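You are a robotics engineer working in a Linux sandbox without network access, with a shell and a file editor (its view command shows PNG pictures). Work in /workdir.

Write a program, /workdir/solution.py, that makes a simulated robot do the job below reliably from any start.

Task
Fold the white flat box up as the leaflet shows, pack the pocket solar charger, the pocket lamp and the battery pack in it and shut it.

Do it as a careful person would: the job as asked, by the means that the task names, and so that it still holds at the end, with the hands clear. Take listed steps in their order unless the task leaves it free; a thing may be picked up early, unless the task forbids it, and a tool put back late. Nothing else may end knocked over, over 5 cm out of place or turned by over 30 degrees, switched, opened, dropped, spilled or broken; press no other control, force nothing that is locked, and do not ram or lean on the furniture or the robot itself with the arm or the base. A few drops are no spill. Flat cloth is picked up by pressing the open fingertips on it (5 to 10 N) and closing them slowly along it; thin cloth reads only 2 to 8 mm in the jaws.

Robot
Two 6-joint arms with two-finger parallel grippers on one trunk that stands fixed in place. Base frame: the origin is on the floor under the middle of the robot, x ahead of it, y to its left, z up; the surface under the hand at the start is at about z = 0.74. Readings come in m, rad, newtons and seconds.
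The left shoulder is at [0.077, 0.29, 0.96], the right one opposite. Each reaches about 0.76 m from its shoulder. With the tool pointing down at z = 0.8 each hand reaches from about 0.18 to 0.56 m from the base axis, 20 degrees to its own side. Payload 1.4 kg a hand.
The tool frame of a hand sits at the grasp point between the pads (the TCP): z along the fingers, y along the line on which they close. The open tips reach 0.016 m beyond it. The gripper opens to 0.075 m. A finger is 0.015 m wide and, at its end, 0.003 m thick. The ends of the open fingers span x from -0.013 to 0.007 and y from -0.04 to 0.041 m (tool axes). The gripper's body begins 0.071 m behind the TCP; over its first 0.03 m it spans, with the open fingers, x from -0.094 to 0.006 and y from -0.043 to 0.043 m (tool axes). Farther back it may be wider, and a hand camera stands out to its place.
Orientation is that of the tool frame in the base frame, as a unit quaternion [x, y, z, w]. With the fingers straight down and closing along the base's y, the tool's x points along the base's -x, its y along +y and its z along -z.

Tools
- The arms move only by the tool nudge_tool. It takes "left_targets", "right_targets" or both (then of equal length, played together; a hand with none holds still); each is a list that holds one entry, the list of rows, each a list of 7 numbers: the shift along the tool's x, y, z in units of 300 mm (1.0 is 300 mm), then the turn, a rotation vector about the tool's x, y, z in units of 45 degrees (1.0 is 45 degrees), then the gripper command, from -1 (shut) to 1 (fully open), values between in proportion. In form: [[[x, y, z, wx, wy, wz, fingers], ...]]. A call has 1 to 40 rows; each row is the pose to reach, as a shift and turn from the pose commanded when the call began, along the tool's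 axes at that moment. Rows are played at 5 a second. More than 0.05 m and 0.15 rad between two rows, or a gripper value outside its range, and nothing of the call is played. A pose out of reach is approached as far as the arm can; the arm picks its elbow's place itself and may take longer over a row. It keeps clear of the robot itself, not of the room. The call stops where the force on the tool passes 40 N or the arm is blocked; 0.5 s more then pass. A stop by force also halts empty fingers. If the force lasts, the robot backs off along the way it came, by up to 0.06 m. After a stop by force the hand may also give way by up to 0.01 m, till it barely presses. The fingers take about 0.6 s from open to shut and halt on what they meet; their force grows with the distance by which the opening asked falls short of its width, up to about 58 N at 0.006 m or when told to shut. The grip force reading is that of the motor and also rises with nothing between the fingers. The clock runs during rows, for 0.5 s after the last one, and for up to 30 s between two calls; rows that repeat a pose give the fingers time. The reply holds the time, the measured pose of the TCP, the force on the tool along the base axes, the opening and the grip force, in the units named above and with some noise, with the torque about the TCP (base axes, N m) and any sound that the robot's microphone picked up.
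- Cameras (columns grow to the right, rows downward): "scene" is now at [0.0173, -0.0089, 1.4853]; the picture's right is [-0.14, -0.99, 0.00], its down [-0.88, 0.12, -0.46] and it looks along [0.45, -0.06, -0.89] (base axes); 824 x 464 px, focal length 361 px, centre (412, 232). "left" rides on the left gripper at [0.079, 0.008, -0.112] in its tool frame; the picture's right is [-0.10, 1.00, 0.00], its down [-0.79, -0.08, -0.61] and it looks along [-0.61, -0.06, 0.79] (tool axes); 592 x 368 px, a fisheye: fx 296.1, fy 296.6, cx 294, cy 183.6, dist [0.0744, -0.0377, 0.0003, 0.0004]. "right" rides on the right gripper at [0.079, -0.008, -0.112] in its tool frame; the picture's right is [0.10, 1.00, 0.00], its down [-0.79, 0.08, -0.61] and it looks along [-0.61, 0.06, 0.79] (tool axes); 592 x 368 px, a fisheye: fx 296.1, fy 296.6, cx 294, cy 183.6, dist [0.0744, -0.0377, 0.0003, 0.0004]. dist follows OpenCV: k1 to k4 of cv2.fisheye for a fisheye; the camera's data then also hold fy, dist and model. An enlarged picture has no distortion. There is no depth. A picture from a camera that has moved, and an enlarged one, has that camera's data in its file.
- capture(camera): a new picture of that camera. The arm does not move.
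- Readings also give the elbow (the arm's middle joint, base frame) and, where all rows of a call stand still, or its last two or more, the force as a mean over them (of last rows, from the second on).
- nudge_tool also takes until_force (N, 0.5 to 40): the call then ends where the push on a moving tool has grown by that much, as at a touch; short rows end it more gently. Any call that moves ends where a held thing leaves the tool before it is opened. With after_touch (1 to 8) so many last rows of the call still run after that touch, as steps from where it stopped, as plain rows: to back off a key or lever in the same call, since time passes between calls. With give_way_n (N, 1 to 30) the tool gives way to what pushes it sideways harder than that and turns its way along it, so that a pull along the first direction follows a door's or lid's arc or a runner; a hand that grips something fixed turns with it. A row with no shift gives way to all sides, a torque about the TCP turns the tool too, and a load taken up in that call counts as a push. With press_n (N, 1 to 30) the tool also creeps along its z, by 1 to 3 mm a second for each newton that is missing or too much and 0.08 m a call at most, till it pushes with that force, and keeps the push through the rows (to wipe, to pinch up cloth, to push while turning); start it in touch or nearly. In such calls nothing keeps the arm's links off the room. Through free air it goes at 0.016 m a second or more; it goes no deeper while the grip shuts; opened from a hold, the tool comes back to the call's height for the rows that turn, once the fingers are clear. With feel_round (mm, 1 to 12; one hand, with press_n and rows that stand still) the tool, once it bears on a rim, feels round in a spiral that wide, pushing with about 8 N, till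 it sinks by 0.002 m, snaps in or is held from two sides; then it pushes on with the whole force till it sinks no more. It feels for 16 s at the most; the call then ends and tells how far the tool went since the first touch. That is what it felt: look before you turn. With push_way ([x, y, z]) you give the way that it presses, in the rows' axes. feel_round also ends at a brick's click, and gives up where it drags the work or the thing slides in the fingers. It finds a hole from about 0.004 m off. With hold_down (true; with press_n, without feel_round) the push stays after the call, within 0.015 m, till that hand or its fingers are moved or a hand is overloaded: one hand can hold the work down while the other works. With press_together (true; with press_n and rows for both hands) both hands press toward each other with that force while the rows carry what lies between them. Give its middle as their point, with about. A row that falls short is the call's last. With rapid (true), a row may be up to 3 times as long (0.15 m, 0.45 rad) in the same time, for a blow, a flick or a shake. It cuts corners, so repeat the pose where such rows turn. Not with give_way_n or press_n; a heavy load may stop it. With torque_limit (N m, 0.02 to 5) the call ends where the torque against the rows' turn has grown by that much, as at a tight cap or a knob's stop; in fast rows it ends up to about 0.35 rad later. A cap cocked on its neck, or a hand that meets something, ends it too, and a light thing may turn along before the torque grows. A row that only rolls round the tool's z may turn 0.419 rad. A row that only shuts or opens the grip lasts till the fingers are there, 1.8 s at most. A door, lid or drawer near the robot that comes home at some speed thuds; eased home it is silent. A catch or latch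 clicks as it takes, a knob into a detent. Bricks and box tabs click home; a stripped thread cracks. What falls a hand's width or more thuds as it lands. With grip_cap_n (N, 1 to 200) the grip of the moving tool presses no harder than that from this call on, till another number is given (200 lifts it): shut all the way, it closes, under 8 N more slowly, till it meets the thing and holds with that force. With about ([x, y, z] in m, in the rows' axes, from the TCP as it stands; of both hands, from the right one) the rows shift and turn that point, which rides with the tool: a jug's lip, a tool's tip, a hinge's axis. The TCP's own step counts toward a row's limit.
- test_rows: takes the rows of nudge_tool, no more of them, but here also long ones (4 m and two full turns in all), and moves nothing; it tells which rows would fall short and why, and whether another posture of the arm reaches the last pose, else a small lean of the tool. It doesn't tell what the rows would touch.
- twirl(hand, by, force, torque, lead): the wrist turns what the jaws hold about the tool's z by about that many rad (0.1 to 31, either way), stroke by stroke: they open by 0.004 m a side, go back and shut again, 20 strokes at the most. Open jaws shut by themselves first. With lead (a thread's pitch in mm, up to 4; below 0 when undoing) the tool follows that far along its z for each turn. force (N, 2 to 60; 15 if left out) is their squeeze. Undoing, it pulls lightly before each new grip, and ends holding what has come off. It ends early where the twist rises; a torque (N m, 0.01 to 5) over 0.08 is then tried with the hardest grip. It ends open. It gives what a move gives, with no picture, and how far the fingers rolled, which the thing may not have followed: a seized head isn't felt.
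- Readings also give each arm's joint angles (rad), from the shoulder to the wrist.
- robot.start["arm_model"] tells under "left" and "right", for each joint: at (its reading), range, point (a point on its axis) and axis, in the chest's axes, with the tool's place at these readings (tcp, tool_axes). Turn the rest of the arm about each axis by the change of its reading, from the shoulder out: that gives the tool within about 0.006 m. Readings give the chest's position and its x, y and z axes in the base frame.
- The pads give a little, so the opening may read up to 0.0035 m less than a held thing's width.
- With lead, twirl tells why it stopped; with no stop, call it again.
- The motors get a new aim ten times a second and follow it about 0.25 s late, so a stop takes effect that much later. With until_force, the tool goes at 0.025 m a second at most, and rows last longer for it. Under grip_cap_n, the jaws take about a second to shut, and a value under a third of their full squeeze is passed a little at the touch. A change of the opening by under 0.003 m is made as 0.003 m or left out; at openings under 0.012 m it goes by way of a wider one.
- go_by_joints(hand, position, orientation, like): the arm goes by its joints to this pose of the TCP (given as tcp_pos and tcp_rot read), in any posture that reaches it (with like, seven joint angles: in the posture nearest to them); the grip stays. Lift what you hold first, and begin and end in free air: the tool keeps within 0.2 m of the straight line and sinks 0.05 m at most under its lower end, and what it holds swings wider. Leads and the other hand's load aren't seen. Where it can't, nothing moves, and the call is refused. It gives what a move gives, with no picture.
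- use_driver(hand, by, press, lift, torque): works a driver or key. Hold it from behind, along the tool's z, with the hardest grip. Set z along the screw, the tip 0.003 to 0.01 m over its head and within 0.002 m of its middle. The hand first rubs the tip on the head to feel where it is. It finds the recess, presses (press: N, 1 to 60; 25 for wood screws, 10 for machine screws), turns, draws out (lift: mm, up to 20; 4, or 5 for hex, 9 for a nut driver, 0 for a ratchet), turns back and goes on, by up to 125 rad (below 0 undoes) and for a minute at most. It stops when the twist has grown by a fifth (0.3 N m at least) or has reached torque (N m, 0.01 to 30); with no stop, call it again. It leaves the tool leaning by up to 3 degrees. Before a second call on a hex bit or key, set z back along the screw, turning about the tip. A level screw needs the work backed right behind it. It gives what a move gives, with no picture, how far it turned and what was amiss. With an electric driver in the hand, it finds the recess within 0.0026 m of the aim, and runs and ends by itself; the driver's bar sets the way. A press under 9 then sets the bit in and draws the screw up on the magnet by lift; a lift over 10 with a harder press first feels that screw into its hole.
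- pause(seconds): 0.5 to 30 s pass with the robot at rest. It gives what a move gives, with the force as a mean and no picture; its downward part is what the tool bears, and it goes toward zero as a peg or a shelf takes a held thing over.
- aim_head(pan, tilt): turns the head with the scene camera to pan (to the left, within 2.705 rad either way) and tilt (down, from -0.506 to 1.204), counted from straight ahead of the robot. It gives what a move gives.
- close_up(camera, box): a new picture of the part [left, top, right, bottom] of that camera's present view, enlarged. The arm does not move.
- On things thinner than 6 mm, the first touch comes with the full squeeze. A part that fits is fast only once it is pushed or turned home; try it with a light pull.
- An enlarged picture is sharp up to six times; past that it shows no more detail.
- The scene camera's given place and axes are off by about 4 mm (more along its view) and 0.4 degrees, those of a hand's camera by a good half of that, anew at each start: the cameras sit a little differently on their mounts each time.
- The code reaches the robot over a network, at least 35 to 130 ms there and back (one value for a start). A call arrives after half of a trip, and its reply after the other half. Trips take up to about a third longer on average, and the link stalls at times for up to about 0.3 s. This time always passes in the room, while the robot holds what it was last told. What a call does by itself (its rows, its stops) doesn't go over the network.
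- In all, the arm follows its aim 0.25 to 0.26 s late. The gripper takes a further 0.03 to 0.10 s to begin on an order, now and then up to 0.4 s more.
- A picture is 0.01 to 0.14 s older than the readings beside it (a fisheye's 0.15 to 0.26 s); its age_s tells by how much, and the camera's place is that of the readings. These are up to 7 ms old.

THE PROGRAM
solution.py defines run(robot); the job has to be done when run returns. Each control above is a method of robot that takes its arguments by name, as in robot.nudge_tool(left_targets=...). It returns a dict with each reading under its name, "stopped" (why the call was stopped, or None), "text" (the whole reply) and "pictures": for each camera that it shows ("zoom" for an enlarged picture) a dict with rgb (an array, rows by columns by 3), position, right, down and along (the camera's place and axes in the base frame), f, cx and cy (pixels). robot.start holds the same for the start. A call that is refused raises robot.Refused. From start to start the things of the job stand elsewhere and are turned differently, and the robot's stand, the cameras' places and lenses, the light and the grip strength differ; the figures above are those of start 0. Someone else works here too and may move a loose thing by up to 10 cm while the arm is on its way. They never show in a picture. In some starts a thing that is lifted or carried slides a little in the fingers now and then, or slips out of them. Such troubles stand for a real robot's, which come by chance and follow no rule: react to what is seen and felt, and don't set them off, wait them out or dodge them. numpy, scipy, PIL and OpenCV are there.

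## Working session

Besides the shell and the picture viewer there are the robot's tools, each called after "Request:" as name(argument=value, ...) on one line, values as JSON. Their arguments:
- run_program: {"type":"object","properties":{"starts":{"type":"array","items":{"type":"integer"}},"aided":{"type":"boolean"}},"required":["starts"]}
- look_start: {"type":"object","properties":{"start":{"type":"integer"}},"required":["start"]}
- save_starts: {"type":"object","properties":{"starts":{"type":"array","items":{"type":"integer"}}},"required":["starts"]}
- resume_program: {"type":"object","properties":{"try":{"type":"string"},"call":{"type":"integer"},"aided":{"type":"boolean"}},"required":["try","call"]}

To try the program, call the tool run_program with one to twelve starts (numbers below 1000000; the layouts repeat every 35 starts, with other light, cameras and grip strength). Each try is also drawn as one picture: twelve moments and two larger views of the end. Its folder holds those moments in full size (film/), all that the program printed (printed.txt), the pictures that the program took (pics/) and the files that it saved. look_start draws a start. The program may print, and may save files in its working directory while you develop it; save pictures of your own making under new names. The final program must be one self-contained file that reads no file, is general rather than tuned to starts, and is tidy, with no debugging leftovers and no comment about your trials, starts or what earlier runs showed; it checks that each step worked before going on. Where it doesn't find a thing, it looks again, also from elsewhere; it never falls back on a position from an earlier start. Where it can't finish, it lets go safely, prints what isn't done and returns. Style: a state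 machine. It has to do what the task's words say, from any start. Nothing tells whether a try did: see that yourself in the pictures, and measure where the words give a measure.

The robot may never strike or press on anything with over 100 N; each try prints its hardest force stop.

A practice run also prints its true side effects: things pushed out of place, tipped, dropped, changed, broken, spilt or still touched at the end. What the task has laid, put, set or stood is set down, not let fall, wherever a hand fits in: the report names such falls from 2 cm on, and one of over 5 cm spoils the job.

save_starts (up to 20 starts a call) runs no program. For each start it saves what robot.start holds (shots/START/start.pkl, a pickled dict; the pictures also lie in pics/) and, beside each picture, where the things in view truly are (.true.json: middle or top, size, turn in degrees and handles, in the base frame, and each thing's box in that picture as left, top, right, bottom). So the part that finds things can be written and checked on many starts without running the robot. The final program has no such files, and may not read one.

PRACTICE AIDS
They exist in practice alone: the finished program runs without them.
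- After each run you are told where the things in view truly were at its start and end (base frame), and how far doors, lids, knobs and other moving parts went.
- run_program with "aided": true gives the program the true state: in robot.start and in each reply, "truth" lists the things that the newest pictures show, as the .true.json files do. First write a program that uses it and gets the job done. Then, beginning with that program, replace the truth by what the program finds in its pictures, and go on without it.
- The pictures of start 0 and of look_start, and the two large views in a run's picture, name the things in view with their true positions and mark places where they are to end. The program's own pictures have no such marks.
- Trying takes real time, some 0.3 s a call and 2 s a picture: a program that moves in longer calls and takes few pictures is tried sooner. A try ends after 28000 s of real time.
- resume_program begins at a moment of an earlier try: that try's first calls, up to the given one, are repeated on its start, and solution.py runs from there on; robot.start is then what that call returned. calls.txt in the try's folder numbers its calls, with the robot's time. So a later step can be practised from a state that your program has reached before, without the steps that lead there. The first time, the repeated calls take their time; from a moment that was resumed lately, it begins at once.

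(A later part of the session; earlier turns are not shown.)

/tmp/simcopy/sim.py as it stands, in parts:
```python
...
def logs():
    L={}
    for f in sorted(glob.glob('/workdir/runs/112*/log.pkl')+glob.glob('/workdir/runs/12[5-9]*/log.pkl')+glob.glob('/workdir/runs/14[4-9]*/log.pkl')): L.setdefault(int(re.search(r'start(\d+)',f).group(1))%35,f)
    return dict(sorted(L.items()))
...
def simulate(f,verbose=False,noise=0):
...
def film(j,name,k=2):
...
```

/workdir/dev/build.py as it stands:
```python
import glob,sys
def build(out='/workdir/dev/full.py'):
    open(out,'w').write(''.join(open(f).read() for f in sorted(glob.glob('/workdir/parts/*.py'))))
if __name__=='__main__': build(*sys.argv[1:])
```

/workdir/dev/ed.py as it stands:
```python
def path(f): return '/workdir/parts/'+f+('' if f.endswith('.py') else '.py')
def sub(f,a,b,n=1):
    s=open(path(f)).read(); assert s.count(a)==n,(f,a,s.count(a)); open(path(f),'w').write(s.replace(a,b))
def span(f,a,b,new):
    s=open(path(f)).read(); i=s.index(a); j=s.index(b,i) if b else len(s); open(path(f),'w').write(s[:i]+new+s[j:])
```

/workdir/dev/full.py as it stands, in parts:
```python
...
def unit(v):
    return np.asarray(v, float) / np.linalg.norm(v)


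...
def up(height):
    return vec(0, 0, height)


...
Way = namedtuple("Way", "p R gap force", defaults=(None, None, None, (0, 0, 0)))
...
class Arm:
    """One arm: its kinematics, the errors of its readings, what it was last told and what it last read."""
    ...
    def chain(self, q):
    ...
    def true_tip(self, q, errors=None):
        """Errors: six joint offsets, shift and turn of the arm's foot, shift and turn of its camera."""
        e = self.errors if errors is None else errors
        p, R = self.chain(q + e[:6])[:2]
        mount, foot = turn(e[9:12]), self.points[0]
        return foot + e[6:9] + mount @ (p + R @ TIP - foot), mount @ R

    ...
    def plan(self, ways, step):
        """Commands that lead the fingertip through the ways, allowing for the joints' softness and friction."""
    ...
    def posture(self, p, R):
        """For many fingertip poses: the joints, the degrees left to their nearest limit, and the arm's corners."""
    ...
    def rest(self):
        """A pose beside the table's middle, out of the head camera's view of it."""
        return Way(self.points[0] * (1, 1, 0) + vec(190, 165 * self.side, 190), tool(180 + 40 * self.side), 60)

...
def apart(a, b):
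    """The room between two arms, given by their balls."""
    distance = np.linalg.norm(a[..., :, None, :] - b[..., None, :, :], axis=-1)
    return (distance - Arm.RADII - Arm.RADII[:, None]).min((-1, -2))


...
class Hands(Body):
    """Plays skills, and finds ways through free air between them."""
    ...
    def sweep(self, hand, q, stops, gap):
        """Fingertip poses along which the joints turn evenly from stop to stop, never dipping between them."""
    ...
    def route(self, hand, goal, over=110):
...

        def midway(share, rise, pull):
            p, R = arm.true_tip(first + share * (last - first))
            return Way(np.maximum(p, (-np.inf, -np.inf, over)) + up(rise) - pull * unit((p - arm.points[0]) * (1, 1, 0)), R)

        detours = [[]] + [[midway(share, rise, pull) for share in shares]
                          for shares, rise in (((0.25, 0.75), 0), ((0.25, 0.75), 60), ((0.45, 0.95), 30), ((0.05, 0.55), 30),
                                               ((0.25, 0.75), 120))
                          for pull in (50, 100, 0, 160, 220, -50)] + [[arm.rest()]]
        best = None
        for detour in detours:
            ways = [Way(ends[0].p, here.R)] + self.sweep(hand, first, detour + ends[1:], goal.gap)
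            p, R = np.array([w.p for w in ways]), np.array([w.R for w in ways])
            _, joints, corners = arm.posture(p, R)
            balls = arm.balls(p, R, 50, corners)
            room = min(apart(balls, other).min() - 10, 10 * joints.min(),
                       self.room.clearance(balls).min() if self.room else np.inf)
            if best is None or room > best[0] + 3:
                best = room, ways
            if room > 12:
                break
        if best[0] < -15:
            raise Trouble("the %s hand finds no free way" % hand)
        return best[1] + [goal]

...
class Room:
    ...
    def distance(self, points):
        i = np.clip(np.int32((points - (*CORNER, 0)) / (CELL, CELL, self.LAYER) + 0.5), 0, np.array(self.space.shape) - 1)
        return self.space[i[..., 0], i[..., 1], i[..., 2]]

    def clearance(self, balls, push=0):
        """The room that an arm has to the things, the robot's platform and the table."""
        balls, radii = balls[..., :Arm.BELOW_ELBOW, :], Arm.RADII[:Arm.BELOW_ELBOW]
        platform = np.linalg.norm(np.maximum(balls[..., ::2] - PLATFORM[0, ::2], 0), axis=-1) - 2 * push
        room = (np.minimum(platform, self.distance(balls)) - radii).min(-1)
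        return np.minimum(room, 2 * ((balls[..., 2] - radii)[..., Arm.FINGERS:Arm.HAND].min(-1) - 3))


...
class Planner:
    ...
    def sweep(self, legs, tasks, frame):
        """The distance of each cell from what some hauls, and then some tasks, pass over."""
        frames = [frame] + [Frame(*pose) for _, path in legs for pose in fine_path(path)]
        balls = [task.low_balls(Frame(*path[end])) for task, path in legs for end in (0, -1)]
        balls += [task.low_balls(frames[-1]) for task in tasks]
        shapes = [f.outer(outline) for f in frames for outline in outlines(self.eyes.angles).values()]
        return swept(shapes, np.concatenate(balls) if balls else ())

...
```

View /workdir/pics/plan19.png

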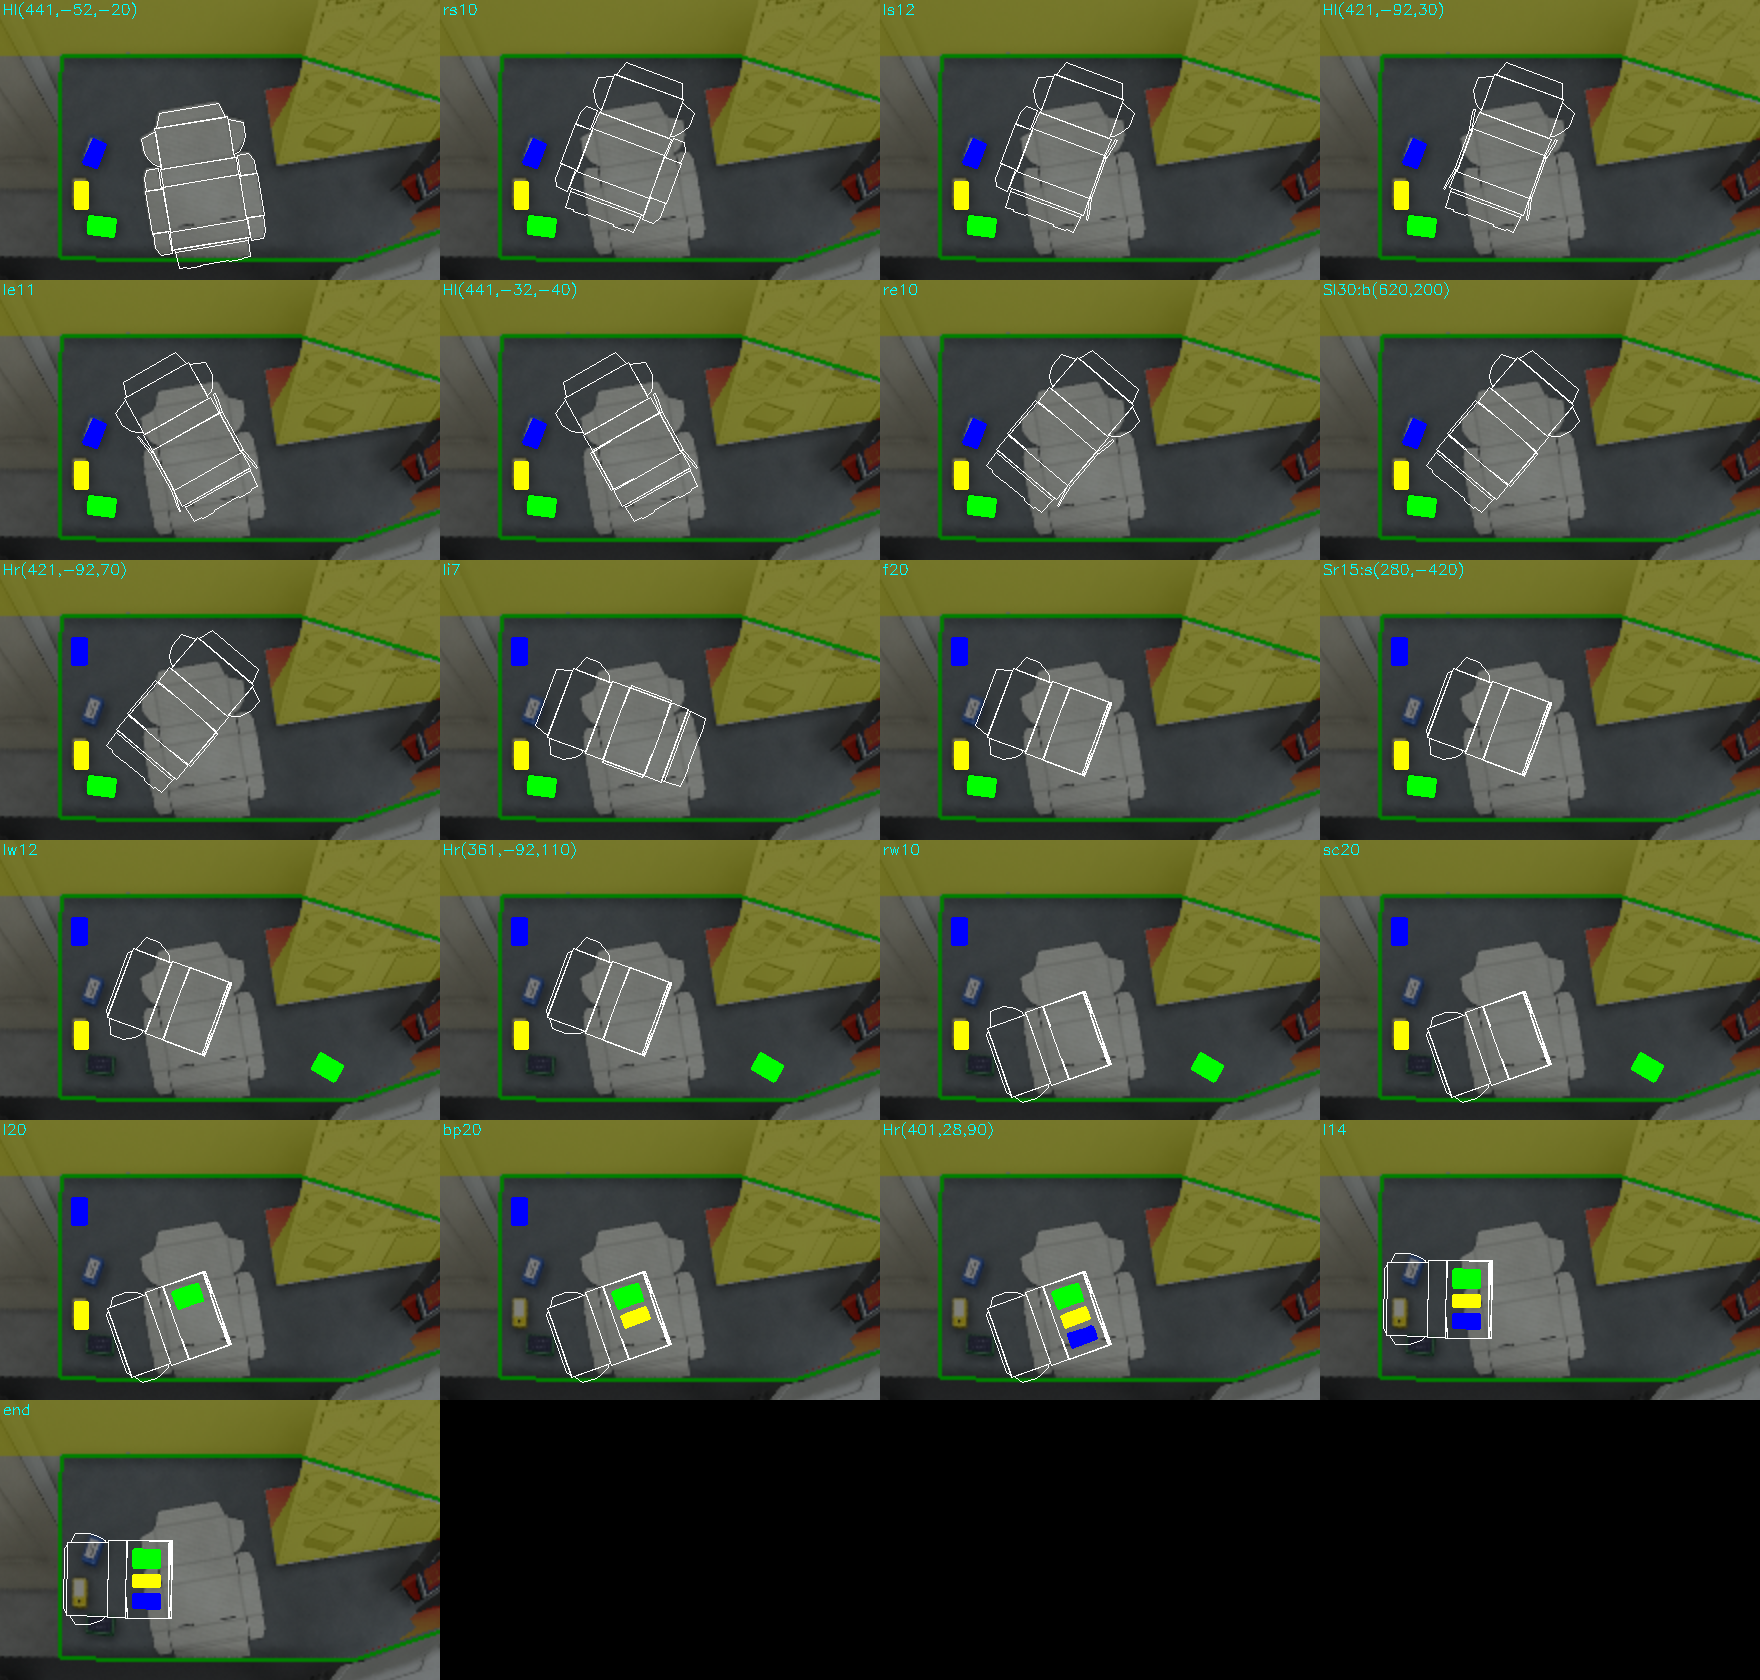

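```bash
cd /workdir/dev; cat > t0.py <<'E'
from ed import *
span('25_play','        def midway(share, rise, pull):','        best = None','''        def midway(share, rise=0, pull=0, swerve=0):
            p, R = arm.true_tip(first + share * (last - first) + swerve)
            return Way(np.maximum(p, (-np.inf, -np.inf, over)) + up(rise) - pull * unit((p - arm.points[0]) * (1, 1, 0)), R)

        bends = itertools.product((((0.25, 0.75), 0), ((0.25, 0.75), 60), ((0.45, 0.95), 30), ((0.05, 0.55), 30)),
                                  (50, 100, 0, 160, 220, -50))
        swerves = np.random.default_rng(0).normal(size=(200, 6)) * np.linspace(0.15, 0.5, 200)[:, None]
        detours = itertools.chain([[]], ([midway(share, rise, pull) for share in shares] for (shares, rise), pull in bends),
                                  ([midway(share, swerve=swerve) for share in (0.2, 0.7)] for swerve in swerves),
                                  [[arm.rest()]])
''')
span('25_play','        best = None','        if best[0] < -15','''        best = None
        for tried, detour in enumerate(detours):
            ways = [Way(ends[0].p, here.R)] + self.sweep(hand, first, detour + ends[1:], goal.gap)
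            p, R = np.array([w.p for w in ways]), np.array([w.R for w in ways])
            _, joints, corners = arm.posture(p, R)
            balls, slack = arm.balls(p, R, 50, corners), joints.min() - min(joints[0], joints[-1], 0)
            room = min(apart(balls, other).min() - 10, 10 * slack if slack > -0.3 else -np.inf,
                       self.room.clearance(balls).min() if self.room else np.inf)
            if best is None or room > best[0] + 3:
                best = room, ways
            if best[0] > (12 if tried < 24 else 0):
                break
''')
E
python3 t0.py; cd ..; python3 dev/build.py; cd dev; timeout 300 python3 sim.py 19 13
```

```text
19 ok 756s cpu33 Hl(441,-52,-20) rs10 ls12 Hl(421,-92,30) le11 Hl(441,-32,-40) re10 Sl30:b(620,200) Hr(421,-92,70) li7 f20 Sr15:s(280,-420) lw12 Hr(361,-92,110) rw10 sc20 l20 bp20 Hr(401,28,90) l14
13 ok 765s cpu32 Hl(564,41,-171) Sl0:b(280,240) rs13 !roomr-12 Sr15:s(280,-420) Sl30:l(640,260) Hr(404,121,-131) ls11 re11 Hl(444,-19,59) le6 li5 lw19 f11 Hr(344,-39,109) rw12 sc20 l20 bp19 Hr(384,41,69) l11 !roomr-11
```

```bash
cd /workdir/dev; cat > t1.py <<'E'
from sim import *
import full,traceback
orig=Hands.route
def route(s,hand,goal,over=110):
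    t=time.time(); w=orig(s,hand,goal,over); a=s.arms[hand]
    if s.room and len(w)>1:
        p, R = np.array([x.p for x in w]), np.array([x.R for x in w])
        _, joints, corners = a.posture(p, R); balls = a.balls(p, R, 50, corners); c=s.room.clearance(balls)
        if c.min()<3: print(hand,'from',a.aim.p.round(),'to',goal.p.round(),c.round(),(s.room.distance(balls)-Arm.RADII).argmin(1),'%.1fs'%(time.time()-t))
    return w
Hands.route=route
j,t=simulate(logs()[int(sys.argv[1])]); film(j,'/workdir/pics/plan.png'); print(t)
E
timeout 200 python3 t1.py 13
```

```text
ok 765s cpu27 Hl(564,41,-171) Sl0:b(280,240) rs13 !roomr-12 Sr15:s(280,-420) Sl30:l(640,260) Hr(404,121,-131) ls11 re11 Hl(444,-19,59) le6 li5 lw19 f11 Hr(344,-39,109) rw12 sc20 l20 bp19 Hr(384,41,69) l11 !roomr-11
```

Request:
run_program(starts=[207,153], aided=true)

```text
start 207: the program ran to its end; ended at 1040 s after 496 calls; force stops 0; side effects: none; picture: runs/153_start207/film.png
truly, at the start (base frame, m): white flat box middle [0.397, -0.235, 0.741], turned 171.0 degrees; pocket solar charger middle [0.321, 0.009, 0.748], turned 29.0 degrees; white flat box inside top [0.397, -0.237, 0.743], turned 171.0 degrees; pocket lamp middle [0.411, -0.02, 0.749], turned 153.0 degrees; battery pack middle [0.548, 0.043, 0.749], turned -35.0 degrees; white flat box right side middle [0.279, -0.217, 0.741], turned to 0.0 degrees (shut 90.0, open 0.0); white flat box right front ear middle [0.292, -0.136, 0.741], turned to -0.0 degrees (shut 90.0, open 0.0); white flat box right back ear middle [0.267, -0.295, 0.741], turned to 0.0 degrees (shut 90.0, open 0.0); white flat box front wall middle [0.409, -0.157, 0.741], turned to -0.0 degrees (shut 90.0, open 0.0); white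 flat box wall top middle [0.413, -0.131, 0.741], turned to -0.0 degrees (shut 90.0, open 0.0); white flat box inner wall middle [0.417, -0.106, 0.741], turned to -0.0 degrees (shut 90.0, open 0.0); white flat box back wall middle [0.385, -0.314, 0.741], turned to -0.0 degrees (shut 90.0, open 0.0); white flat box right lid wing middle [0.266, -0.373, 0.741], turned to 0.0 degrees (shut 90.0, open 0.0); white flat box lid middle [0.374, -0.387, 0.741], turned to -0.0 degrees (shut 90.0, open 0.0); white flat box left side middle [0.515, -0.253, 0.741], turned to 0.0 degrees (shut 90.0, open 0.0); white flat box left front ear middle [0.527, -0.173, 0.741], turned to -0.0 degrees (shut 90.0, open 0.0)
truly, at the end (base frame, m): white flat box middle [0.421, 0.002, 0.741], turned -26.0 degrees; pocket solar charger middle [0.47, -0.016, 0.751], turned 155.0 degrees; white flat box inside top [0.422, 0.003, 0.743], turned -26.0 degrees; pocket lamp middle [0.418, 0.005, 0.752], turned 153.0 degrees; battery pack middle [0.371, 0.027, 0.752], turned -26.0 degrees; box leaflet middle [0.646, -0.571, 0.873], turned -93.0 degrees; red plug middle [0.327, -0.832, 0.746], turned 0.0 degrees; yellow plug middle [0.387, -0.827, 0.746], turned 0.0 degrees; white flat box left back ear middle [0.381, 0.081, 0.764], turned to 90.0 degrees (shut 90.0, open 0.0)
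truly, parts that move: white flat box right side turns from 90 (shut) to 0 (open) degrees: 0 at the start, -0.1 to 146.8 on the way, 89.4 at the end; white flat box right front ear turns from 90 (shut) to 0 (open) degrees: -0 at the start, -28.1 to 151.8 on the way, 89.6 at the end; white flat box right back ear turns from 90 (shut) to 0 (open) degrees: 0 at the start, -28.1 to 151.2 on the way, 90 at the end; white flat box front wall turns from 90 (shut) to 0 (open) degrees: -0 at the start, -0 to 90.7 on the way, 89.5 at the end; white flat box wall top turns from 90 (shut) to 0 (open) degrees: -0 at the start, -0 to 98 on the way, 78.6 at the end; white flat box inner wall turns from 90 (shut) to 0 (open) degrees: -0 at the start, -0 to 109 on the way, 100.3 at the end; white flat box back wall turns from 90 (shut) to 0 (open) degrees: -0 at the start, -2.4 to 90.6 on the way, 90.5 at the end; white flat box right lid wing turns from 90 (shut) to 0 (open) degrees: 0 at the start, 0 to 105.9 on the way, 87.2 at the end
Sr15:l(460,-560) Hr(438,-194,-168) ls/r18 [ls84 lfe-9 lbe-7] Sr0:s(320,-440) Hr(410,-116,131) Sr42:b(480,-440) rs/l6 [rs83 rfe-13 rbe-13] le/r11 [lfe89 lbe87] Hr(422,64,-120) re/l14 [rfe90 rbe86] li/l7 [fw89 wt116/82 iw93] lw/r12 [lw54] Hl(398,40,-71) rw/r4 [rw53] Hl(420,17,61) lw/l15 #379 While in 'fold': the left jaws read 0.0 mm.
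[lw54] f/l13 [fl78] sc/r16 l/r20 bp/r20 l/l10 [bw90 lid103/93] The box is folded, packed and shut.
t1040

start 153: the program ran to its end; ended at 1321 s after 662 calls; force stops 0; side effects: none; picture: runs/153_start153/film.png
truly, at the start (base frame, m): white flat box middle [0.486, -0.004, 0.741], turned 99.0 degrees; pocket solar charger middle [0.274, 0.141, 0.748], turned -154.0 degrees; white flat box inside top [0.484, -0.004, 0.743], turned 99.0 degrees; pocket lamp middle [0.38, 0.198, 0.749], turned 78.0 degrees; battery pack middle [0.519, 0.233, 0.749], turned -55.0 degrees; white flat box lid flap middle [0.266, -0.04, 0.741], turned to 0.0 degrees (shut 90.0, open 0.0); white flat box lid middle [0.335, -0.028, 0.741], turned to -0.0 degrees (shut 90.0, open 0.0); white flat box left lid wing middle [0.349, -0.136, 0.741], turned to 0.0 degrees (shut 90.0, open 0.0); white flat box right lid wing middle [0.315, 0.078, 0.741], turned to 0.0 degrees (shut 90.0, open 0.0); white flat box back wall middle [0.408, -0.016, 0.741], turned to -0.0 degrees (shut 90.0, open 0.0); white flat box right back ear middle [0.389, 0.101, 0.741], turned to 0.0 degrees (shut 90.0, open 0.0); white flat box left back ear middle [0.427, -0.134, 0.741], turned to 0.0 degrees (shut 90.0, open 0.0); white flat box right side middle [0.467, 0.114, 0.741], turned to 0.0 degrees (shut 90.0, open 0.0); white flat box right front ear middle [0.547, 0.127, 0.741], turned to -0.0 degrees (shut 90.0, open 0.0); white flat box left side middle [0.505, -0.121, 0.741], turned to 0.0 degrees (shut 90.0, open 0.0); white flat box front wall middle [0.564, 0.009, 0.741], turned to -0.0 degrees (shut 90.0, open 0.0)
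truly, at the end (base frame, m): white flat box middle [0.377, 0.108, 0.741], turned 167.0 degrees; pocket solar charger middle [0.326, 0.117, 0.751], turned -12.0 degrees; white flat box inside top [0.376, 0.107, 0.743], turned 167.0 degrees; pocket lamp middle [0.379, 0.103, 0.752], turned -13.0 degrees; battery pack middle [0.43, 0.097, 0.752], turned 168.0 degrees; red plug middle [0.277, -0.682, 0.746], turned 0.0 degrees; yellow plug middle [0.337, -0.677, 0.746], turned 0.0 degrees; white plug middle [0.397, -0.697, 0.746], turned 0.0 degrees; white flat box right front ear middle [0.322, 0.176, 0.765], turned to 89.6 degrees (shut 90.0, open 0.0); green plug middle [0.307, -0.747, 0.746], turned 0.0 degrees; white flat box lid flap middle [0.39, 0.167, 0.788], turned to 29.3 degrees (shut 90.0, open 0.0); white flat box wall top middle [0.389, 0.16, 0.787], turned to 87.0 degrees (shut 90.0, open 0.0); box leaflet middle [0.583, -0.397, 0.873], turned -86.0 degrees; white flat box front wall middle [0.39, 0.164, 0.764], turned to 89.3 degrees (shut 90.0, open 0.0); white flat box right lid wing middle [0.286, 0.125, 0.775], turned to 87.2 degrees (shut 90.0, open 0.0); white flat box right side middle [0.282, 0.13, 0.764], turned to 88.9 degrees (shut 90.0, open 0.0)
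truly, parts that move: white flat box lid flap turns from 90 (shut) to 0 (open) degrees: 0 at the start, 0 to 139.2 on the way, 29.3 at the end; white flat box lid turns from 90 (shut) to 0 (open) degrees: -0 at the start, -6.5 to 90.9 on the way, 88.3 at the end; white flat box left lid wing turns from 90 (shut) to 0 (open) degrees: 0 at the start, 0 to 107.6 on the way, 87.4 at the end; white flat box right lid wing turns from 90 (shut) to 0 (open) degrees: 0 at the start, 0 to 100.1 on the way, 87.2 at the end; white flat box back wall turns from 90 (shut) to 0 (open) degrees: -0 at the start, -4.8 to 90.6 on the way, 86.7 at the end; white flat box right back ear turns from 90 (shut) to 0 (open) degrees: 0 at the start, -25.4 to 152.3 on the way, 89 at the end; white flat box left back ear turns from 90 (shut) to 0 (open) degrees: 0 at the start, -27.9 to 151 on the way, 89.3 at the end; white flat box right side turns from 90 (shut) to 0 (open) degrees: 0 at the start, -33.4 to 145.3 on the way, 88.9 at the end
Hl(568,45,-170) Sl0:b(300,260) rs/l10 #121 While in 'fold': stopped in row 14 (right hand): the arm was blocked (hand on something outside); the commanded pose is now the measured one.
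[rs4/-0 rfe-4/1 rbe-16/0] rs/l8 #136 While in 'fold': the left jaws read 35.4 mm.
[rs11/0 rfe-2 rbe-9/0] Sl0:l(400,260) rs/l6 #173 While in 'fold': stopped in row 6 (right hand): the arm was blocked; the commanded pose is now the measured one.
[rs19 rfe2 rbe-5] rs/l15 [rs82 rfe-10 rbe-11] Sr15:s(280,-420) #209 While in 'shift': the solar charger has slipped from the fingers.
Hl(550,118,-109) Sl0:l(260,180) Hl(454,75,-39) ls/l12 [ls83 lfe-12 lbe-10] re/r20 [rfe88 rbe90] Sr0:s(280,-420) Hr(406,44,60) le/l10 [lfe87 lbe88] li/r8 [fw88 wt91 iw90] f/l18 [fl80] Sl0:b(260,-60) lw/l13 [lw54] Hl(368,146,-20) rw/r10 [rw54] sc/r18 l/l20 bp/l20 Hl(392,141,-78) l/r6 [bw81 lid55] l/r7 [bw92/83 lid57/68] l/r5 [bw93/84 lid57/69] l/r2 [bw93/84 lid57/69] Hl(364,114,-97) #649 While in 'haul': the box seems to have been moved.
Hl(359,98,-102) #659 While in 'haul': the left jaws read 7.6 mm.
Not done: shut the lid.
t1321
```

```bash
cd /workdir; awk '/== rw/,/== f\//' runs/153_start207/trace.txt | cut -c1-170 | grep -v "^  [0-9] #" ; echo; awk '/== Hl\(568/,/== Hl\(550/' runs/153_start153/trace.txt | cut -c1-190; grep cal runs/153_start153/trace.txt | tail -1
```

```text
== rw/r4 #330 t701 [398.   39.5 -70.8] 29
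  agree #335 0.95
  agree #350 0.78
  agree #352 0.75
  agree #352 0.84
  agree #354 0.73
  agree #354 0.93
  seen #355 [400.5  37.  -68.7] rw53 box(-3 2 0|0)
== Hl(420,17,61) #355 t748 [400.5  37.  -68.7] 
  agree #360 0.92
  agree #365 0.91
  seen #366 [420.5  15.   61.7]  
== lw/l15 #366 t784 [420.5  15.   61.7] 6
  agree #372 0.93
TROUBLE #379 the left jaws read 0.0 mm
== recover #379
  agree #386 0.92
  seen #387 [425.5   6.   60.2] lw54 
== f/l13 #387 t824 [425.5   6.   60.2] 4

== Hl(568,45,-170) #70 t105 [ 488.5    5.  -170.3] 
  agree #75 0.94
  0 #75 l(74 -127 15) F(-0 0 0) w40.3  
  1 #76 l(76 -128 -1) F(-1 1 -3) w40.3  
  2 #77 l(73 -109 0) F(0 -0 -2) w40.5  box(-3 10 1|0)
  7 #78 l(72 -109 -3) F(0 0 -8) w38.4  box(-3 11 1|0)
  0 #80 l(71 -122 90) F(3 -2 -1) w42.6  
  agree #82 0.94
  seen #83 [ 566.    44.5 -170. ]  
== Sl0:b(300,260) #83 t130 [ 566.    44.5 -170. ] 
  0 #87 l(18 -196 45) F(-4 1 -0) w60.5  
  confirm battery pack [ 1.2  0.5 -1. ]
  0 #89 l(16 -197 45) F(-0 1 -0) w60.5  
  1 #90 l(16 -198 5) F(0 -0 -1) w37.5  
  0 #95 l(233 -260 7) F(-0 -0 0) w37.5  
  1 #96 l(233 -260 80) F(0 -0 -0) w45.5  
  agree #98 0.94
  seen #99 [ 565.5   44.5 -170. ]  
== rs/l10 #99 t154 [ 565.5   44.5 -170. ] 4
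  agree #104 0.94
  0 #104 l(67 -127 18) F(-0 1 0) w40.5  
  1 #105 l(70 -129 4) F(-0 -0 -4) w40.5  
  2 #106 l(71 -122 3) F(-0 3 -3) w40.7  
  3 #107 l(70 -109 7) F(-2 1 -0) w40.5  box(-3 9 2|0)
  7 #108 l(73 -108 0) F(0 -1 -6) w38.4  box(-3 11 2|0)
  8 #110 l(76 -109 19) F(-0 1 -1) w38.4 rs 50 box(-0 1 2|0)
  9 #111 l(74 -117 10) F(1 -2 2) w38.4 rs 21 box(-1 -0 2|0)
  10 #115 l(74 -118 9) F(1 -1 -0) w38.4 r(-30 55 15) F(-0 0 0) w0.0  box(-1 -0 2|0)
  11 #116 l(74 -118 9) F(2 -1 1) w38.4 r(-28 55 2) F(-0 -1 -12) w0.0  box(-1 -0 2|0)
  12 #117 l(79 -110 48) F(1 1 6) w42.6 r(-27 56 8) F(-3 -3 -17) w0.0 ls 10 box(2 2 3|10)
   STOP 120 stopped in row 1 (left hand): the held thing left the tool; the commanded pose is now the 
   STOP 121 stopped in row 14 (right hand): the arm was blocked (hand on something outside); the comma
  13 #121 l(0 -164 5) F(0 -1 1) w0.0 r(-47 56 11) F(-0 1 -1) w0.0 rw 2 rs -0 ls 1 box(-31 -11 -9|2)
TROUBLE #121 stopped in row 14 (right hand): the arm was blocked (hand on something outside); the commanded pose is now the measured one
== recover #121
  agree #127 0.87
  seen #128 [601.5  62.5 180. ] rs4/-0 rfe-4/1 rbe-16/0 box(7 2 1|2)
== rs/l8 #128 t211 [601.5  62.5 180. ] 4
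  agree #133 0.85
  0 #133 l(67 -127 17) F(0 0 0) w39.8  box(7 2 1|2)
  1 #134 l(71 -128 4) F(-1 1 -4) w39.8 lid 2 bw 4 rbe -2 box(7 2 1|1)
  2 #135 l(73 -114 4) F(-0 1 -2) w39.8 bw -0 rbe 1 box(7 6 2|0)
  7 #136 l(74 -113 2) F(-2 1 -8) w35.4  box(7 6 2|0)
TROUBLE #136 the left jaws read 35.4 mm
== recover #136
  agree #140 0.94
  seen #141 [ 593.5   56.5 -178.7] rs11/0 rfe-2 rbe-9/0 
== Sl0:l(400,260) #141 t233 [ 593.5   56.5 -178.7] 
  0 #145 l(217 -156 43) F(-1 0 -1) w56.6  
  confirm lamp [0.8 1.2 1. ]
  0 #147 l(216 -157 43) F(-0 -1 0) w56.6  
  1 #148 l(216 -158 4) F(-1 0 -1) w33.1  
  0 #153 l(197 -208 7) F(-0 -1 0) w33.1  
  1 #154 l(199 -209 79) F(0 -1 1) w41.2  
  agree #156 0.93
  seen #157 [ 594.    56.5 -178.7]  
== rs/l6 #157 t255 [ 594.    56.5 -178.7] 4
  agree #162 0.93
  0 #162 l(67 -127 17) F(-1 1 -0) w40.3  
  1 #163 l(69 -129 3) F(-1 -0 -4) w40.0  
  2 #164 l(72 -114 4) F(-2 1 -1) w40.3 lid 0 box(-1 4 1|0)
  7 #165 l(73 -112 0) F(-3 1 -9) w38.4  box(-1 7 1|0)
  8 #167 l(74 -109 19) F(-1 1 -2) w38.4 rs 50 box(1 0 1|0)
  9 #168 l(72 -119 10) F(2 -1 -0) w38.4 rs 21 box(1 0 1|0)
  10 #172 l(73 -119 10) F(-0 -1 -1) w38.4 r(-31 54 14) F(2 0 -0) w0.0  box(1 -1 1|0)
   STOP 173 stopped in row 6 (right hand): the arm was blocked; the commanded pose is now the measured
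  11 #173 l(73 -119 9) F(-0 0 -1) w38.4 r(-34 52 10) F(0 -1 -0) w0.0  box(1 -1 1|0)
TROUBLE #173 stopped in row 6 (right hand): the arm was blocked; the commanded pose is now the measured one
== recover #173
  agree #179 0.93
  seen #180 [ 570.    99.5 -179. ] rs19 rfe2 rbe-5 
== rs/l15 #180 t301 [ 570.    99.5 -179. ] 4
  agree #185 0.93
  0 #185 r(-30 54 14) F(2 1 1) w0.0  
  1 #186 r(-27 53 2) F(1 -2 -14) w0.0  
  2 #190 l(-0 -161 10) F(0 1 -0) w0.0 r(-27 53 2) F(1 -2 -13) w0.0  
  3 #192 l(3 -72 18) F(1 7 -10) w0.0 r(-27 54 2) F(1 -2 -13) w0.0 rbe -25 rs 145 rfe -25 
  4 #193 l(2 -124 93) F(-1 0 2) w0.0 r(-29 86 98) F(-0 1 1) w0.0 rbe -10 rs 84 rfe -10 
  agree #196 0.92
  seen #197 [ 570.    97.5 -179. ] rs82 rfe-10 rbe-11 
== Sr15:s(280,-420) #197 t339 [ 570.    97.5 -179. ] 
  0 #201 r(293 -48 39) F(1 2 -0) w70.4  
  confirm solar charger [1.5 1.  0.5]
  0 #203 r(292 -49 40) F(-0 -1 -1) w70.4  
  1 #204 r(290 -53 5) F(-0 -0 -1) w47.4  
   STOP 206 stopped in row 20 (right hand): the held thing left the tool; the commanded pose is now th
   TEXT 206 heard: thud
TROUBLE #209 the solar charger has slipped from the fingers
== recover #209
  agree #213 0.92
  seen #214 [ 569.5   97.5 -179. ]  
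== Hl(550,118,-109) #214 t377 [ 569.5   97.5 -179. ] 
cal [(9, array([-0.2,  1. ,  0.3, -2. , -0.8, -1.2]), array([-2.9,  9.9, -0.5]), '0.62'), (9, array([ 0.2,  0.6,  0.7,  0.8,  1.2, -3.4]), array([10.9, 10.8, -2.3]), '0.85')]
```

```bash
cd /workdir; awk '/== Hl\(392/,/== l\/r5/' runs/153_start153/trace.txt | cut -c1-190
```

```text
== Hl(392,141,-78) #539 t1056 [371.5 141.  -17.7] 
  agree #544 0.92
  0 #544 l(-53 60 59) F(-0 -0 0) w36.3  
  1 #545 l(-54 61 27) F(0 0 -0) w9.2  
  0 #547 l(-54 62 99) F(-1 -1 -0) w36.3  box(-1 5 1|0)
  agree #549 0.93
  seen #549 [395.  141.5 -76.8]   s(2 -49 -0) l(5 5 -2) b(0 58 0)
== l/r6 #549 t1080 [395.  141.5 -76.8] 17
  agree #555 0.94
  0 #555 l(-38 94 50) F(0 2 -0) w30.4 r(214 -1 50) F(-0 2 -1) w36.3  
  1 #556 l(-18 97 35) F(1 1 -9) w1.8 r(214 -1 50) F(-1 0 0) w36.3  
  2 #557 l(-18 97 35) F(1 -1 -10) w1.8 r(207 1 19) F(0 -1 -1) w2.1  
  3 #559 l(-18 97 35) F(1 -0 -10) w1.8 r(139 1 127) F(-2 1 1) w2.1 lid 12 bw 41 
  4 #560 l(-18 97 35) F(-1 1 -8) w1.8 r(188 -46 13) F(-2 1 -2) w0.0 lid 0 bw 16 
  5 #561 l(-18 97 35) F(2 0 -8) w1.8 r(45 -48 113) F(-3 0 -1) w0.0 lid 10 lbe 90 
  6 #562 l(-18 97 35) F(2 0 -10) w1.8 r(37 -80 109) F(-1 -1 -1) w62.1 lid 20 
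  7 #564 l(-18 97 35) F(2 0 -10) w1.8 r(29 -84 93) F(-3 0 -1) w62.3  
  8 #565 l(-51 120 78) F(1 -2 -0) w23.9 r(30 -83 96) F(-1 -0 -0) w62.1 lid 13 bw 90 box(-6 -1 -3|0)
  9 #566 l(-52 125 83) F(0 2 -1) w0.0 r(29 -83 96) F(-1 -0 -1) w62.1  box(-6 -1 -3|0)
  10 #569 l(14 121 97) F(0 0 -1) w0.0 r(29 -83 96) F(-1 -1 1) w62.1  box(-6 -1 -3|0)
  11 #570 l(6 83 88) F(3 -5 -1) w0.0 r(32 -63 94) F(-3 5 -2) w62.8 lid 17 lw 107 rw 97 box(-7 -1 -4|0)
  12 #571 l(-2 81 81) F(3 -3 -1) w0.0 r(25 -62 92) F(-4 5 -4) w62.8 lid 21 box(-7 -1 -4|0)
  13 #572 l(-8 81 72) F(3 -4 -1) w0.0 r(20 -62 89) F(-3 6 -5) w62.8 lid 27 box(-7 -0 -4|0)
  14 #573 l(-14 80 63) F(3 -4 -0) w0.0 r(16 -61 84) F(-4 6 -7) w63.0 lid 34 rw 100 box(-7 -0 -4|0)
  15 #574 l(-19 80 54) F(4 -4 3) w0.0 r(13 -61 79) F(-5 10 -9) w63.3 lid 43 box(-6 -1 -4|0)
  16 #575 l(-12 118 60) F(-0 1 -0) w0.0 r(2 -69 73) F(-1 -2 -2) w62.3 lid 49 lw 87 rw 86 rbe 90 box(-6 -1 -4|0)
  17 #576 l(-64 23 96) F(-0 0 0) w0.0 r(2 -70 72) F(-0 -2 -2) w62.3  box(-6 -1 -5|0)
  18 #577 l(-36 24 77) F(3 0 0) w0.0 r(-7 -74 73) F(-1 0 -1) w62.3 fl 126 box(-13 -4 -9|0)
  19 #578 l(-38 25 65) F(2 1 -0) w0.0 r(-10 -74 67) F(-5 2 -4) w62.3 lid 55 box(-13 -4 -9|0)
  20 #579 l(-39 25 58) F(1 -0 -0) w0.0 r(-12 -74 62) F(-3 -1 -3) w62.3 fl 128 lid 61 box(-13 -4 -9|0)
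  21 #580 l(-41 25 50) F(2 0 1) w0.0 r(-14 -74 58) F(-3 1 -5) w62.6 lid 66 box(-13 -4 -9|0)
  22 #582 r(-14 -74 57) F(-3 -0 -2) w62.3 fl 79 box(-13 -4 -9|0)
  23 #584 r(-15 -75 53) F(-0 -1 -13) w61.9 lid 70 box(-13 -4 -9|0)
  24 #585 r(2 -82 118) F(0 -0 1) w62.1 lid 55 bw 83 box(-13 -4 -9|0)
  agree #587 0.94
  seen #587 [387.  151.5 -85.5] bw81 lid55  s(2 -49 -0) l(5 5 -2) b(0 58 0)
== l/r7 #587 t1161 [387.  151.5 -85.5] 1
  agree #593 0.87
  0 #593 l(-109 24 128) F(-1 -0 0) w0.0 r(1 -82 98) F(0 0 -1) w62.1  
  1 #594 l(-109 24 128) F(0 0 -0) w0.0 r(-14 -82 73) F(-1 2 -3) w62.1 lid 64 bw 88 
  2 #595 l(-63 26 104) F(-0 -1 -1) w0.0 r(-14 -82 73) F(-1 1 -2) w62.1  
  3 #596 l(-35 27 80) F(3 -0 -1) w0.0 r(-16 -82 72) F(-0 -0 -1) w62.1 fl 86 lid 69 box(2 -0 -3|0)
  4 #597 l(-37 27 73) F(2 1 -1) w0.0 r(-17 -83 65) F(-3 1 -3) w62.1 lid 73 box(2 -0 -3|0)
  5 #598 l(-37 27 72) F(4 1 -3) w0.0 r(-17 -83 64) F(-4 2 -4) w62.1  box(2 -0 -3|0)
  6 #599 l(-36 28 72) F(2 0 -4) w0.0 r(-15 -83 63) F(-7 3 -7) w62.1  box(2 -0 -3|0)
  7 #601 r(-22 -82 55) F(-1 0 -3) w62.3 fl 69 lid 76 bw 91 box(2 -0 -3|0)
  8 #603 r(-20 -81 41) F(2 -0 -9) w62.3 fl 34 lid 85 box(2 -0 -3|0)
  9 #604 r(2 -82 120) F(-2 0 1) w62.1 fl 58 lid 68 bw 83 box(2 -0 -3|0)
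  agree #606 0.94
  seen #606 [386.5 146.5 -89.1] bw92/83 lid57/68  s(2 -49 -0) l(5 5 -2) b(0 58 0)
== l/r5 #606 t1200 [386.5 146.5 -89.1] 1
```

```bash
cd /workdir; for r in 153_start207 152_start161; do awk '/== l\/.[0-9]* #/{n++; buf=""} {buf=buf"\n"$0} END{print buf}' runs/$r/trace.txt | cut -c1-170 | tail -22; done; ls runs/153_start207/pics | grep -A12 "^39[0-9]" | head -0; grep -n "close_up\|capture" runs/153_start207/calls.txt | awk -F'[: ]' '$1>345 && $1<358'; ls runs/153_start207/pics/*.png | awk -F/ '{print $NF}' | awk -F_ '$1>370 && $1<425' | tr '\n' ' '
```

```text
  5 #470 l(47 46 112) F(-3 1 1) w0.0 r(-16 -99 34) F(0 1 -10) w1.9 rbe 90 lid 11 lbe 90 box(1 -3 0|0)
  6 #471 l(38 80 110) F(-2 1 0) w61.8 r(-16 -99 34) F(1 1 -10) w1.9 lid 20 box(1 -3 0|0)
  7 #473 l(23 78 99) F(-2 1 -1) w61.8 r(-16 -99 34) F(1 0 -9) w1.9 lid 24 box(1 -3 0|0)
  8 #474 l(27 81 99) F(-1 -0 -0) w61.8 r(-51 -121 74) F(1 -1 -0) w24.1 bw 91 lid 21 box(1 -3 0|0)
  9 #475 l(27 81 99) F(-1 0 -0) w61.8 r(-50 -128 81) F(1 -1 0) w0.0  box(1 -3 0|0)
  10 #478 l(27 81 99) F(-1 -1 -1) w61.8 r(15 -122 98) F(1 -0 0) w0.0  box(1 -3 0|0)
  11 #479 l(26 58 98) F(-1 -3 -1) w62.2 r(7 -89 89) F(1 5 -2) w0.0 rw 104 lid 23 lw 103 box(1 -3 0|0)
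  12 #480 l(20 57 94) F(-2 -5 -4) w61.8 r(-1 -88 82) F(2 4 -2) w0.0 lid 29 box(1 -3 0|0)
  13 #481 l(14 57 89) F(-1 -4 -4) w62.2 r(-8 -87 74) F(2 4 -2) w0.0 lid 37 box(1 -3 0|0)
  14 #482 l(14 57 82) F(-2 -6 -8) w62.2 r(-12 -86 65) F(3 4 -1) w0.0 lid 51 box(1 -3 0|0)
  15 #483 l(14 57 76) F(-2 -7 -7) w62.2 r(-14 -85 57) F(5 3 -1) w0.0 lid 61 box(1 -3 0|0)
  16 #484 l(-4 74 71) F(-2 1 -0) w61.8 r(-8 -119 59) F(-1 -0 1) w0.0 rw 87 lid 56 lw 87 box(1 -0 2|0)
  17 #485 l(-4 74 71) F(-0 2 -1) w61.8 r(-64 -24 97) F(1 -1 0) w0.0  box(1 -0 2|0)
  18 #486 l(-6 76 71) F(-2 1 -0) w61.8 r(-33 -27 78) F(3 -1 -1) w0.0 fl 113 box(1 -0 2|0)
  19 #487 l(-10 77 64) F(-2 1 -2) w61.8 r(-36 -27 66) F(2 -0 -0) w0.0 lid 63 box(1 1 3|0)
  20 #488 l(-12 77 57) F(-3 0 -2) w61.8 r(-38 -25 58) F(2 -1 -0) w0.0 lid 69 box(1 1 3|0)
  21 #489 l(-13 77 52) F(-3 -0 -2) w61.8 r(-39 -25 51) F(2 0 -2) w0.0 lid 74 box(1 1 3|0)
  22 #491 l(-13 77 51) F(-2 -0 -3) w61.8 fl 99 box(1 1 4|0)
  23 #493 l(-12 81 30) F(-0 1 -3) w61.8 lid 93 fl 88 box(1 1 4|0)
  24 #494 l(4 82 119) F(-0 0 2) w61.8  box(1 1 4|0)
  agree #496 0.95
  seen #496 [420.    3.   64.2] bw90 lid103/93  s(5 -53 2) l(3 0 1) b(2 53 -4)
  5 #413 l(45 48 111) F(-1 -0 -1) w0.0 r(-16 -96 33) F(2 0 -9) w2.0 rbe 90 lbe 90 lid 10 
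  6 #414 l(38 83 110) F(-2 2 -1) w61.6 r(-16 -96 33) F(1 0 -9) w2.0 lid 20 
  7 #416 l(24 84 97) F(-4 -0 -1) w61.6 r(-16 -96 33) F(2 -0 -10) w2.0 lid 22 
  8 #417 l(27 84 100) F(-2 -0 -0) w61.6 r(-50 -120 74) F(1 -1 -0) w24.0 bw 91 lid 20 
  9 #418 l(27 84 100) F(-1 -0 -1) w61.6 r(-50 -125 80) F(-1 -2 -0) w0.0  
  10 #421 l(27 84 100) F(-1 -0 -1) w61.6 r(15 -121 97) F(-1 -0 -0) w0.0  
  11 #422 l(26 61 98) F(-1 -4 -1) w62.0 r(8 -88 89) F(3 3 -1) w0.0 rw 105 lw 100 
  12 #423 l(20 59 95) F(-2 -4 -2) w62.0 r(1 -87 84) F(2 4 -4) w0.0 lid 26 lw 104 
  13 #424 l(14 59 89) F(-2 -4 -5) w62.0 r(-7 -86 74) F(5 2 -2) w0.0 lid 36 
  14 #425 l(15 59 83) F(-3 -6 -5) w62.0 r(-11 -85 66) F(3 5 -0) w0.0 bw 83 lid 50 
  15 #426 l(15 58 77) F(-2 -7 -9) w62.0 r(-14 -84 58) F(3 5 -1) w0.0 lid 61 rw 103 
  16 #427 l(-6 78 71) F(-1 2 -0) w61.6 r(-9 -120 61) F(0 -0 0) w0.0 lid 57 rw 88 lw 86 box(-5 4 2|0)
  17 #428 l(-6 79 71) F(-1 2 -1) w61.6 r(-63 -24 97) F(1 -1 0) w0.0  box(-5 4 2|0)
  18 #429 l(-8 80 71) F(-2 -0 -1) w61.6 r(-35 -26 75) F(4 -1 -0) w0.0 fl 122 box(-5 6 3|0)
  19 #430 l(-12 80 64) F(-2 0 -3) w61.6 r(-38 -27 66) F(2 -0 0) w0.0 lid 63 box(-5 6 4|0)
  20 #431 l(-13 80 59) F(-2 -1 -3) w61.6 r(-39 -26 57) F(2 -1 -1) w0.0 lid 68 box(-4 6 4|0)
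  21 #432 l(-14 80 52) F(-3 -1 -4) w61.6 r(-41 -26 50) F(1 -0 0) w0.0 lid 74 fl 119 box(-4 6 4|0)
  22 #434 l(-14 81 52) F(-3 0 -3) w61.6 bw 91 fl 99 box(-4 6 4|0)
  23 #436 l(-13 85 32) F(0 2 -4) w62.0 lid 93 fl 88 box(-4 6 4|0)
  24 #437 l(3 84 118) F(0 -0 -0) w61.6  box(-4 6 4|0)
  agree #439 0.96
  seen #439 [448.5 -53.   58.3] bw90 lid100/93  s(4 -53 0) l(6 1 4) b(3 49 0)
350:350 747.8 s close_up
351:351 748.2 s capture
352:352 749.9 s close_up
353:353 751.0 s capture
354:354 752.9 s close_up
355:355 754.1 s close_up
371_zoom.png 377_zoom.png 378_zoom.png 383_zoom.png 399_zoom.png 400_scene.png 401_zoom.png 402_scene.png 403_zoom.png 404_zoom.png 409_zoom.png 414_zoom.png 415_zoom.png 422_zoom.png 
```

```bash
cd /workdir; ls; ls dev | tr '\n' ' '; echo; grep -ohE "\b(fl|lw|rw|rs|ls|rfe|rbe|lfe|lbe)[ =:]?1[5-8][0-9]\b" runs/*/printed.txt runs/*/trace.txt | sed -E 's/[ =:]//' | sort | uniq -c | awk '{printf "%s×%s ",$2,$1}'
```

```text
dev
parts
pics
runs
shots
solution.py
start0
tab.py
__pycache__ bg.sh bot1.py bot2.py build.py c1.py cal1.py cal2.py cal3.py chk.py ck coll.py core.py dj.py dv.py e1.py e10.py e11.py e12.py e13.py e14.py e15.py e16.py e17.py e18.py e19.py e2.py e20.py e21.py e22.py e23.py e24.py e25.py e26.py e27.py e28.py e29.py e3.py e30.py e31.py e32.py e33.py e34.py e35.py e36.py e37.py e38.py e39.py e4.py e40.py e41.py e42.py e43.py e44.py e45.py e46.py e47.py e48.py e49.py e5.py e50.py e51.py e52.py e53.py e54.py e55.py e56.py e57.py e58.py e59.py e6.py e60.py e61.py e62.py e7.py e8.py e9.py ed.py fr.py fric.py full.py g1.py geo.py h1.py h2.py hb.py hz.py ik.py kin0.py ld.py lib0.py lk.py m2.py m3.py m4.py m5.py m6.py maps.py model0.py mont.py off.py p1.py p2.py p3.py plan1.py plan2.py pr1.py qerr.py rays.py rays2.py reach.py rect.py sc.py sc2.py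 sim.py sk.py stiff.py survey.py sv.py t0.py t1.py trace.txt 
fl170×1 fl171×1 lbe151×4 lbe152×3 lbe167×1 lfe151×2 lfe152×5 lw158×1 rbe151×1 rbe152×6 rbe153×3 rbe154×2 rfe151×1 rfe152×6 rs151×1 
```

```bash
cd /workdir; grep -lE "\b(fl|lw|lbe)[ =:]?(158|16[0-9]|17[0-9])\b" runs/*/printed.txt runs/*/trace.txt; for f in $(grep -lE "\b(fl|lw|lbe)[ =:]?(158|16[0-9]|17[0-9])\b" runs/*/printed.txt runs/*/trace.txt); do echo "# $f"; grep -B2 -A4 -E "\b(fl|lw|lbe)[ =:]?(158|16[0-9]|17[0-9])\b" $f | cut -c1-200 | head -24; done
```

```text
runs/044_start63/printed.txt
runs/055_start63/printed.txt
runs/057_start63/printed.txt
runs/059_start63/printed.txt
# runs/044_start63/printed.txt
over (145 63 -1) F (-2 -4 -15) lw 0 lid 0 bw -0 
off (159 123 84) F (-0 1 0) lw 0 lid 0 bw -0 
sq w17 (17 92 22) F (0 -0 0) lbe 167 ls 92 
off (41 86 85) F (-2 2 -0) lbe 98 ls 92 
fw 89 wt 91 iw 88 rfe 90 rs 89 lfe 90 bw -0 ls 92 rbe 74 lbe 98 lid 0 rw 0 lw 0 fl 0
CK wings call 193
carried 376.0 -3.0 -88.0 fw 89 wt 91 iw 88 rfe 90 rs 89 lfe 90 bw -0 ls 92 rbe 74 lbe 98 lid -0 rw 0 lw 0 fl 0
# runs/055_start63/printed.txt
down (167 80 3) F (1 -4 -28) lw 66 lid 0 bw -0 
105 w46 (167 64 8) F (0 -2 -28) lw 112 lid 0 bw -0 
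top w25 (166 58 2) F (1 0 -25) lw 158 lid 0 bw -0 
off (165 77 80) F (-0 2 0) lw 93 lid 0 bw -0 
at (1 -107 23) F (-0 0 -0) rbe 90 
w2 (1 -104 23) F (0 -0 -0) rbe 90 box (-0 -8 2) 0 0
there (-9 -105 26) F (-1 0 -1) rbe 90 box (-12 -10 5) 0 3
# runs/057_start63/printed.txt
down (194 2 4) F (-3 0 -26) fl 65 lid 0 bw -0 box (-5 2 1) 1 0
105 w46 (177 1 8) F (-4 2 -27) fl 101 lid 0 bw -0 box (-5 2 2) 1 0
top w22 (172 3 -1) F (0 -0 -26) fl 170 lid 0 bw -0 box (-5 2 2) 1 0
off (191 0 83) F (-2 2 0) fl 101 lid 0 bw -0 box (-5 2 2) 1 0
 qe l [-14. -16.  23. -36. -25. -13.] [ 1.   1.   1.  -1.  -1.  -0.3] [-5.  1. -1.]
 qe l [-12. -16.  11. -39.  -6.   3.] [ 1. -1.  1. -1. -1.  1.] [-9.  3. -3.]
hauled (-57 -9 25) F (-1 -2 -0) wt 84 box (-5 -1 3) -1 1
# runs/059_start63/printed.txt
down (191 -0 3) F (-3 0 -25) fl 65 lid 0 bw -0 box (-7 -3 1) 0 0
105 w46 (175 -0 7) F (-4 1 -26) fl 102 lid 0 bw -0 box (-7 -3 2) 0 0
top w22 (170 1 -1) F (0 -1 -22) fl 171 lid 0 bw -0 box (-7 -3 2) 0 0
off (189 -0 84) F (0 1 1) fl 102 lid 0 bw -0 box (-7 -3 2) 0 0
fw 89 wt 89 iw 90 rfe 90 rs 90 lfe 90 bw -0 ls 90 rbe 75 lbe 97 lid 0 rw 42 lw 65 fl 102
CK B3 call 256
under (190 5 10) F (-3 -2 1) bw 0 lid 0 fl 102 rw 42 lw 65 wt 89 box (-5 2 7) 0 6
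```

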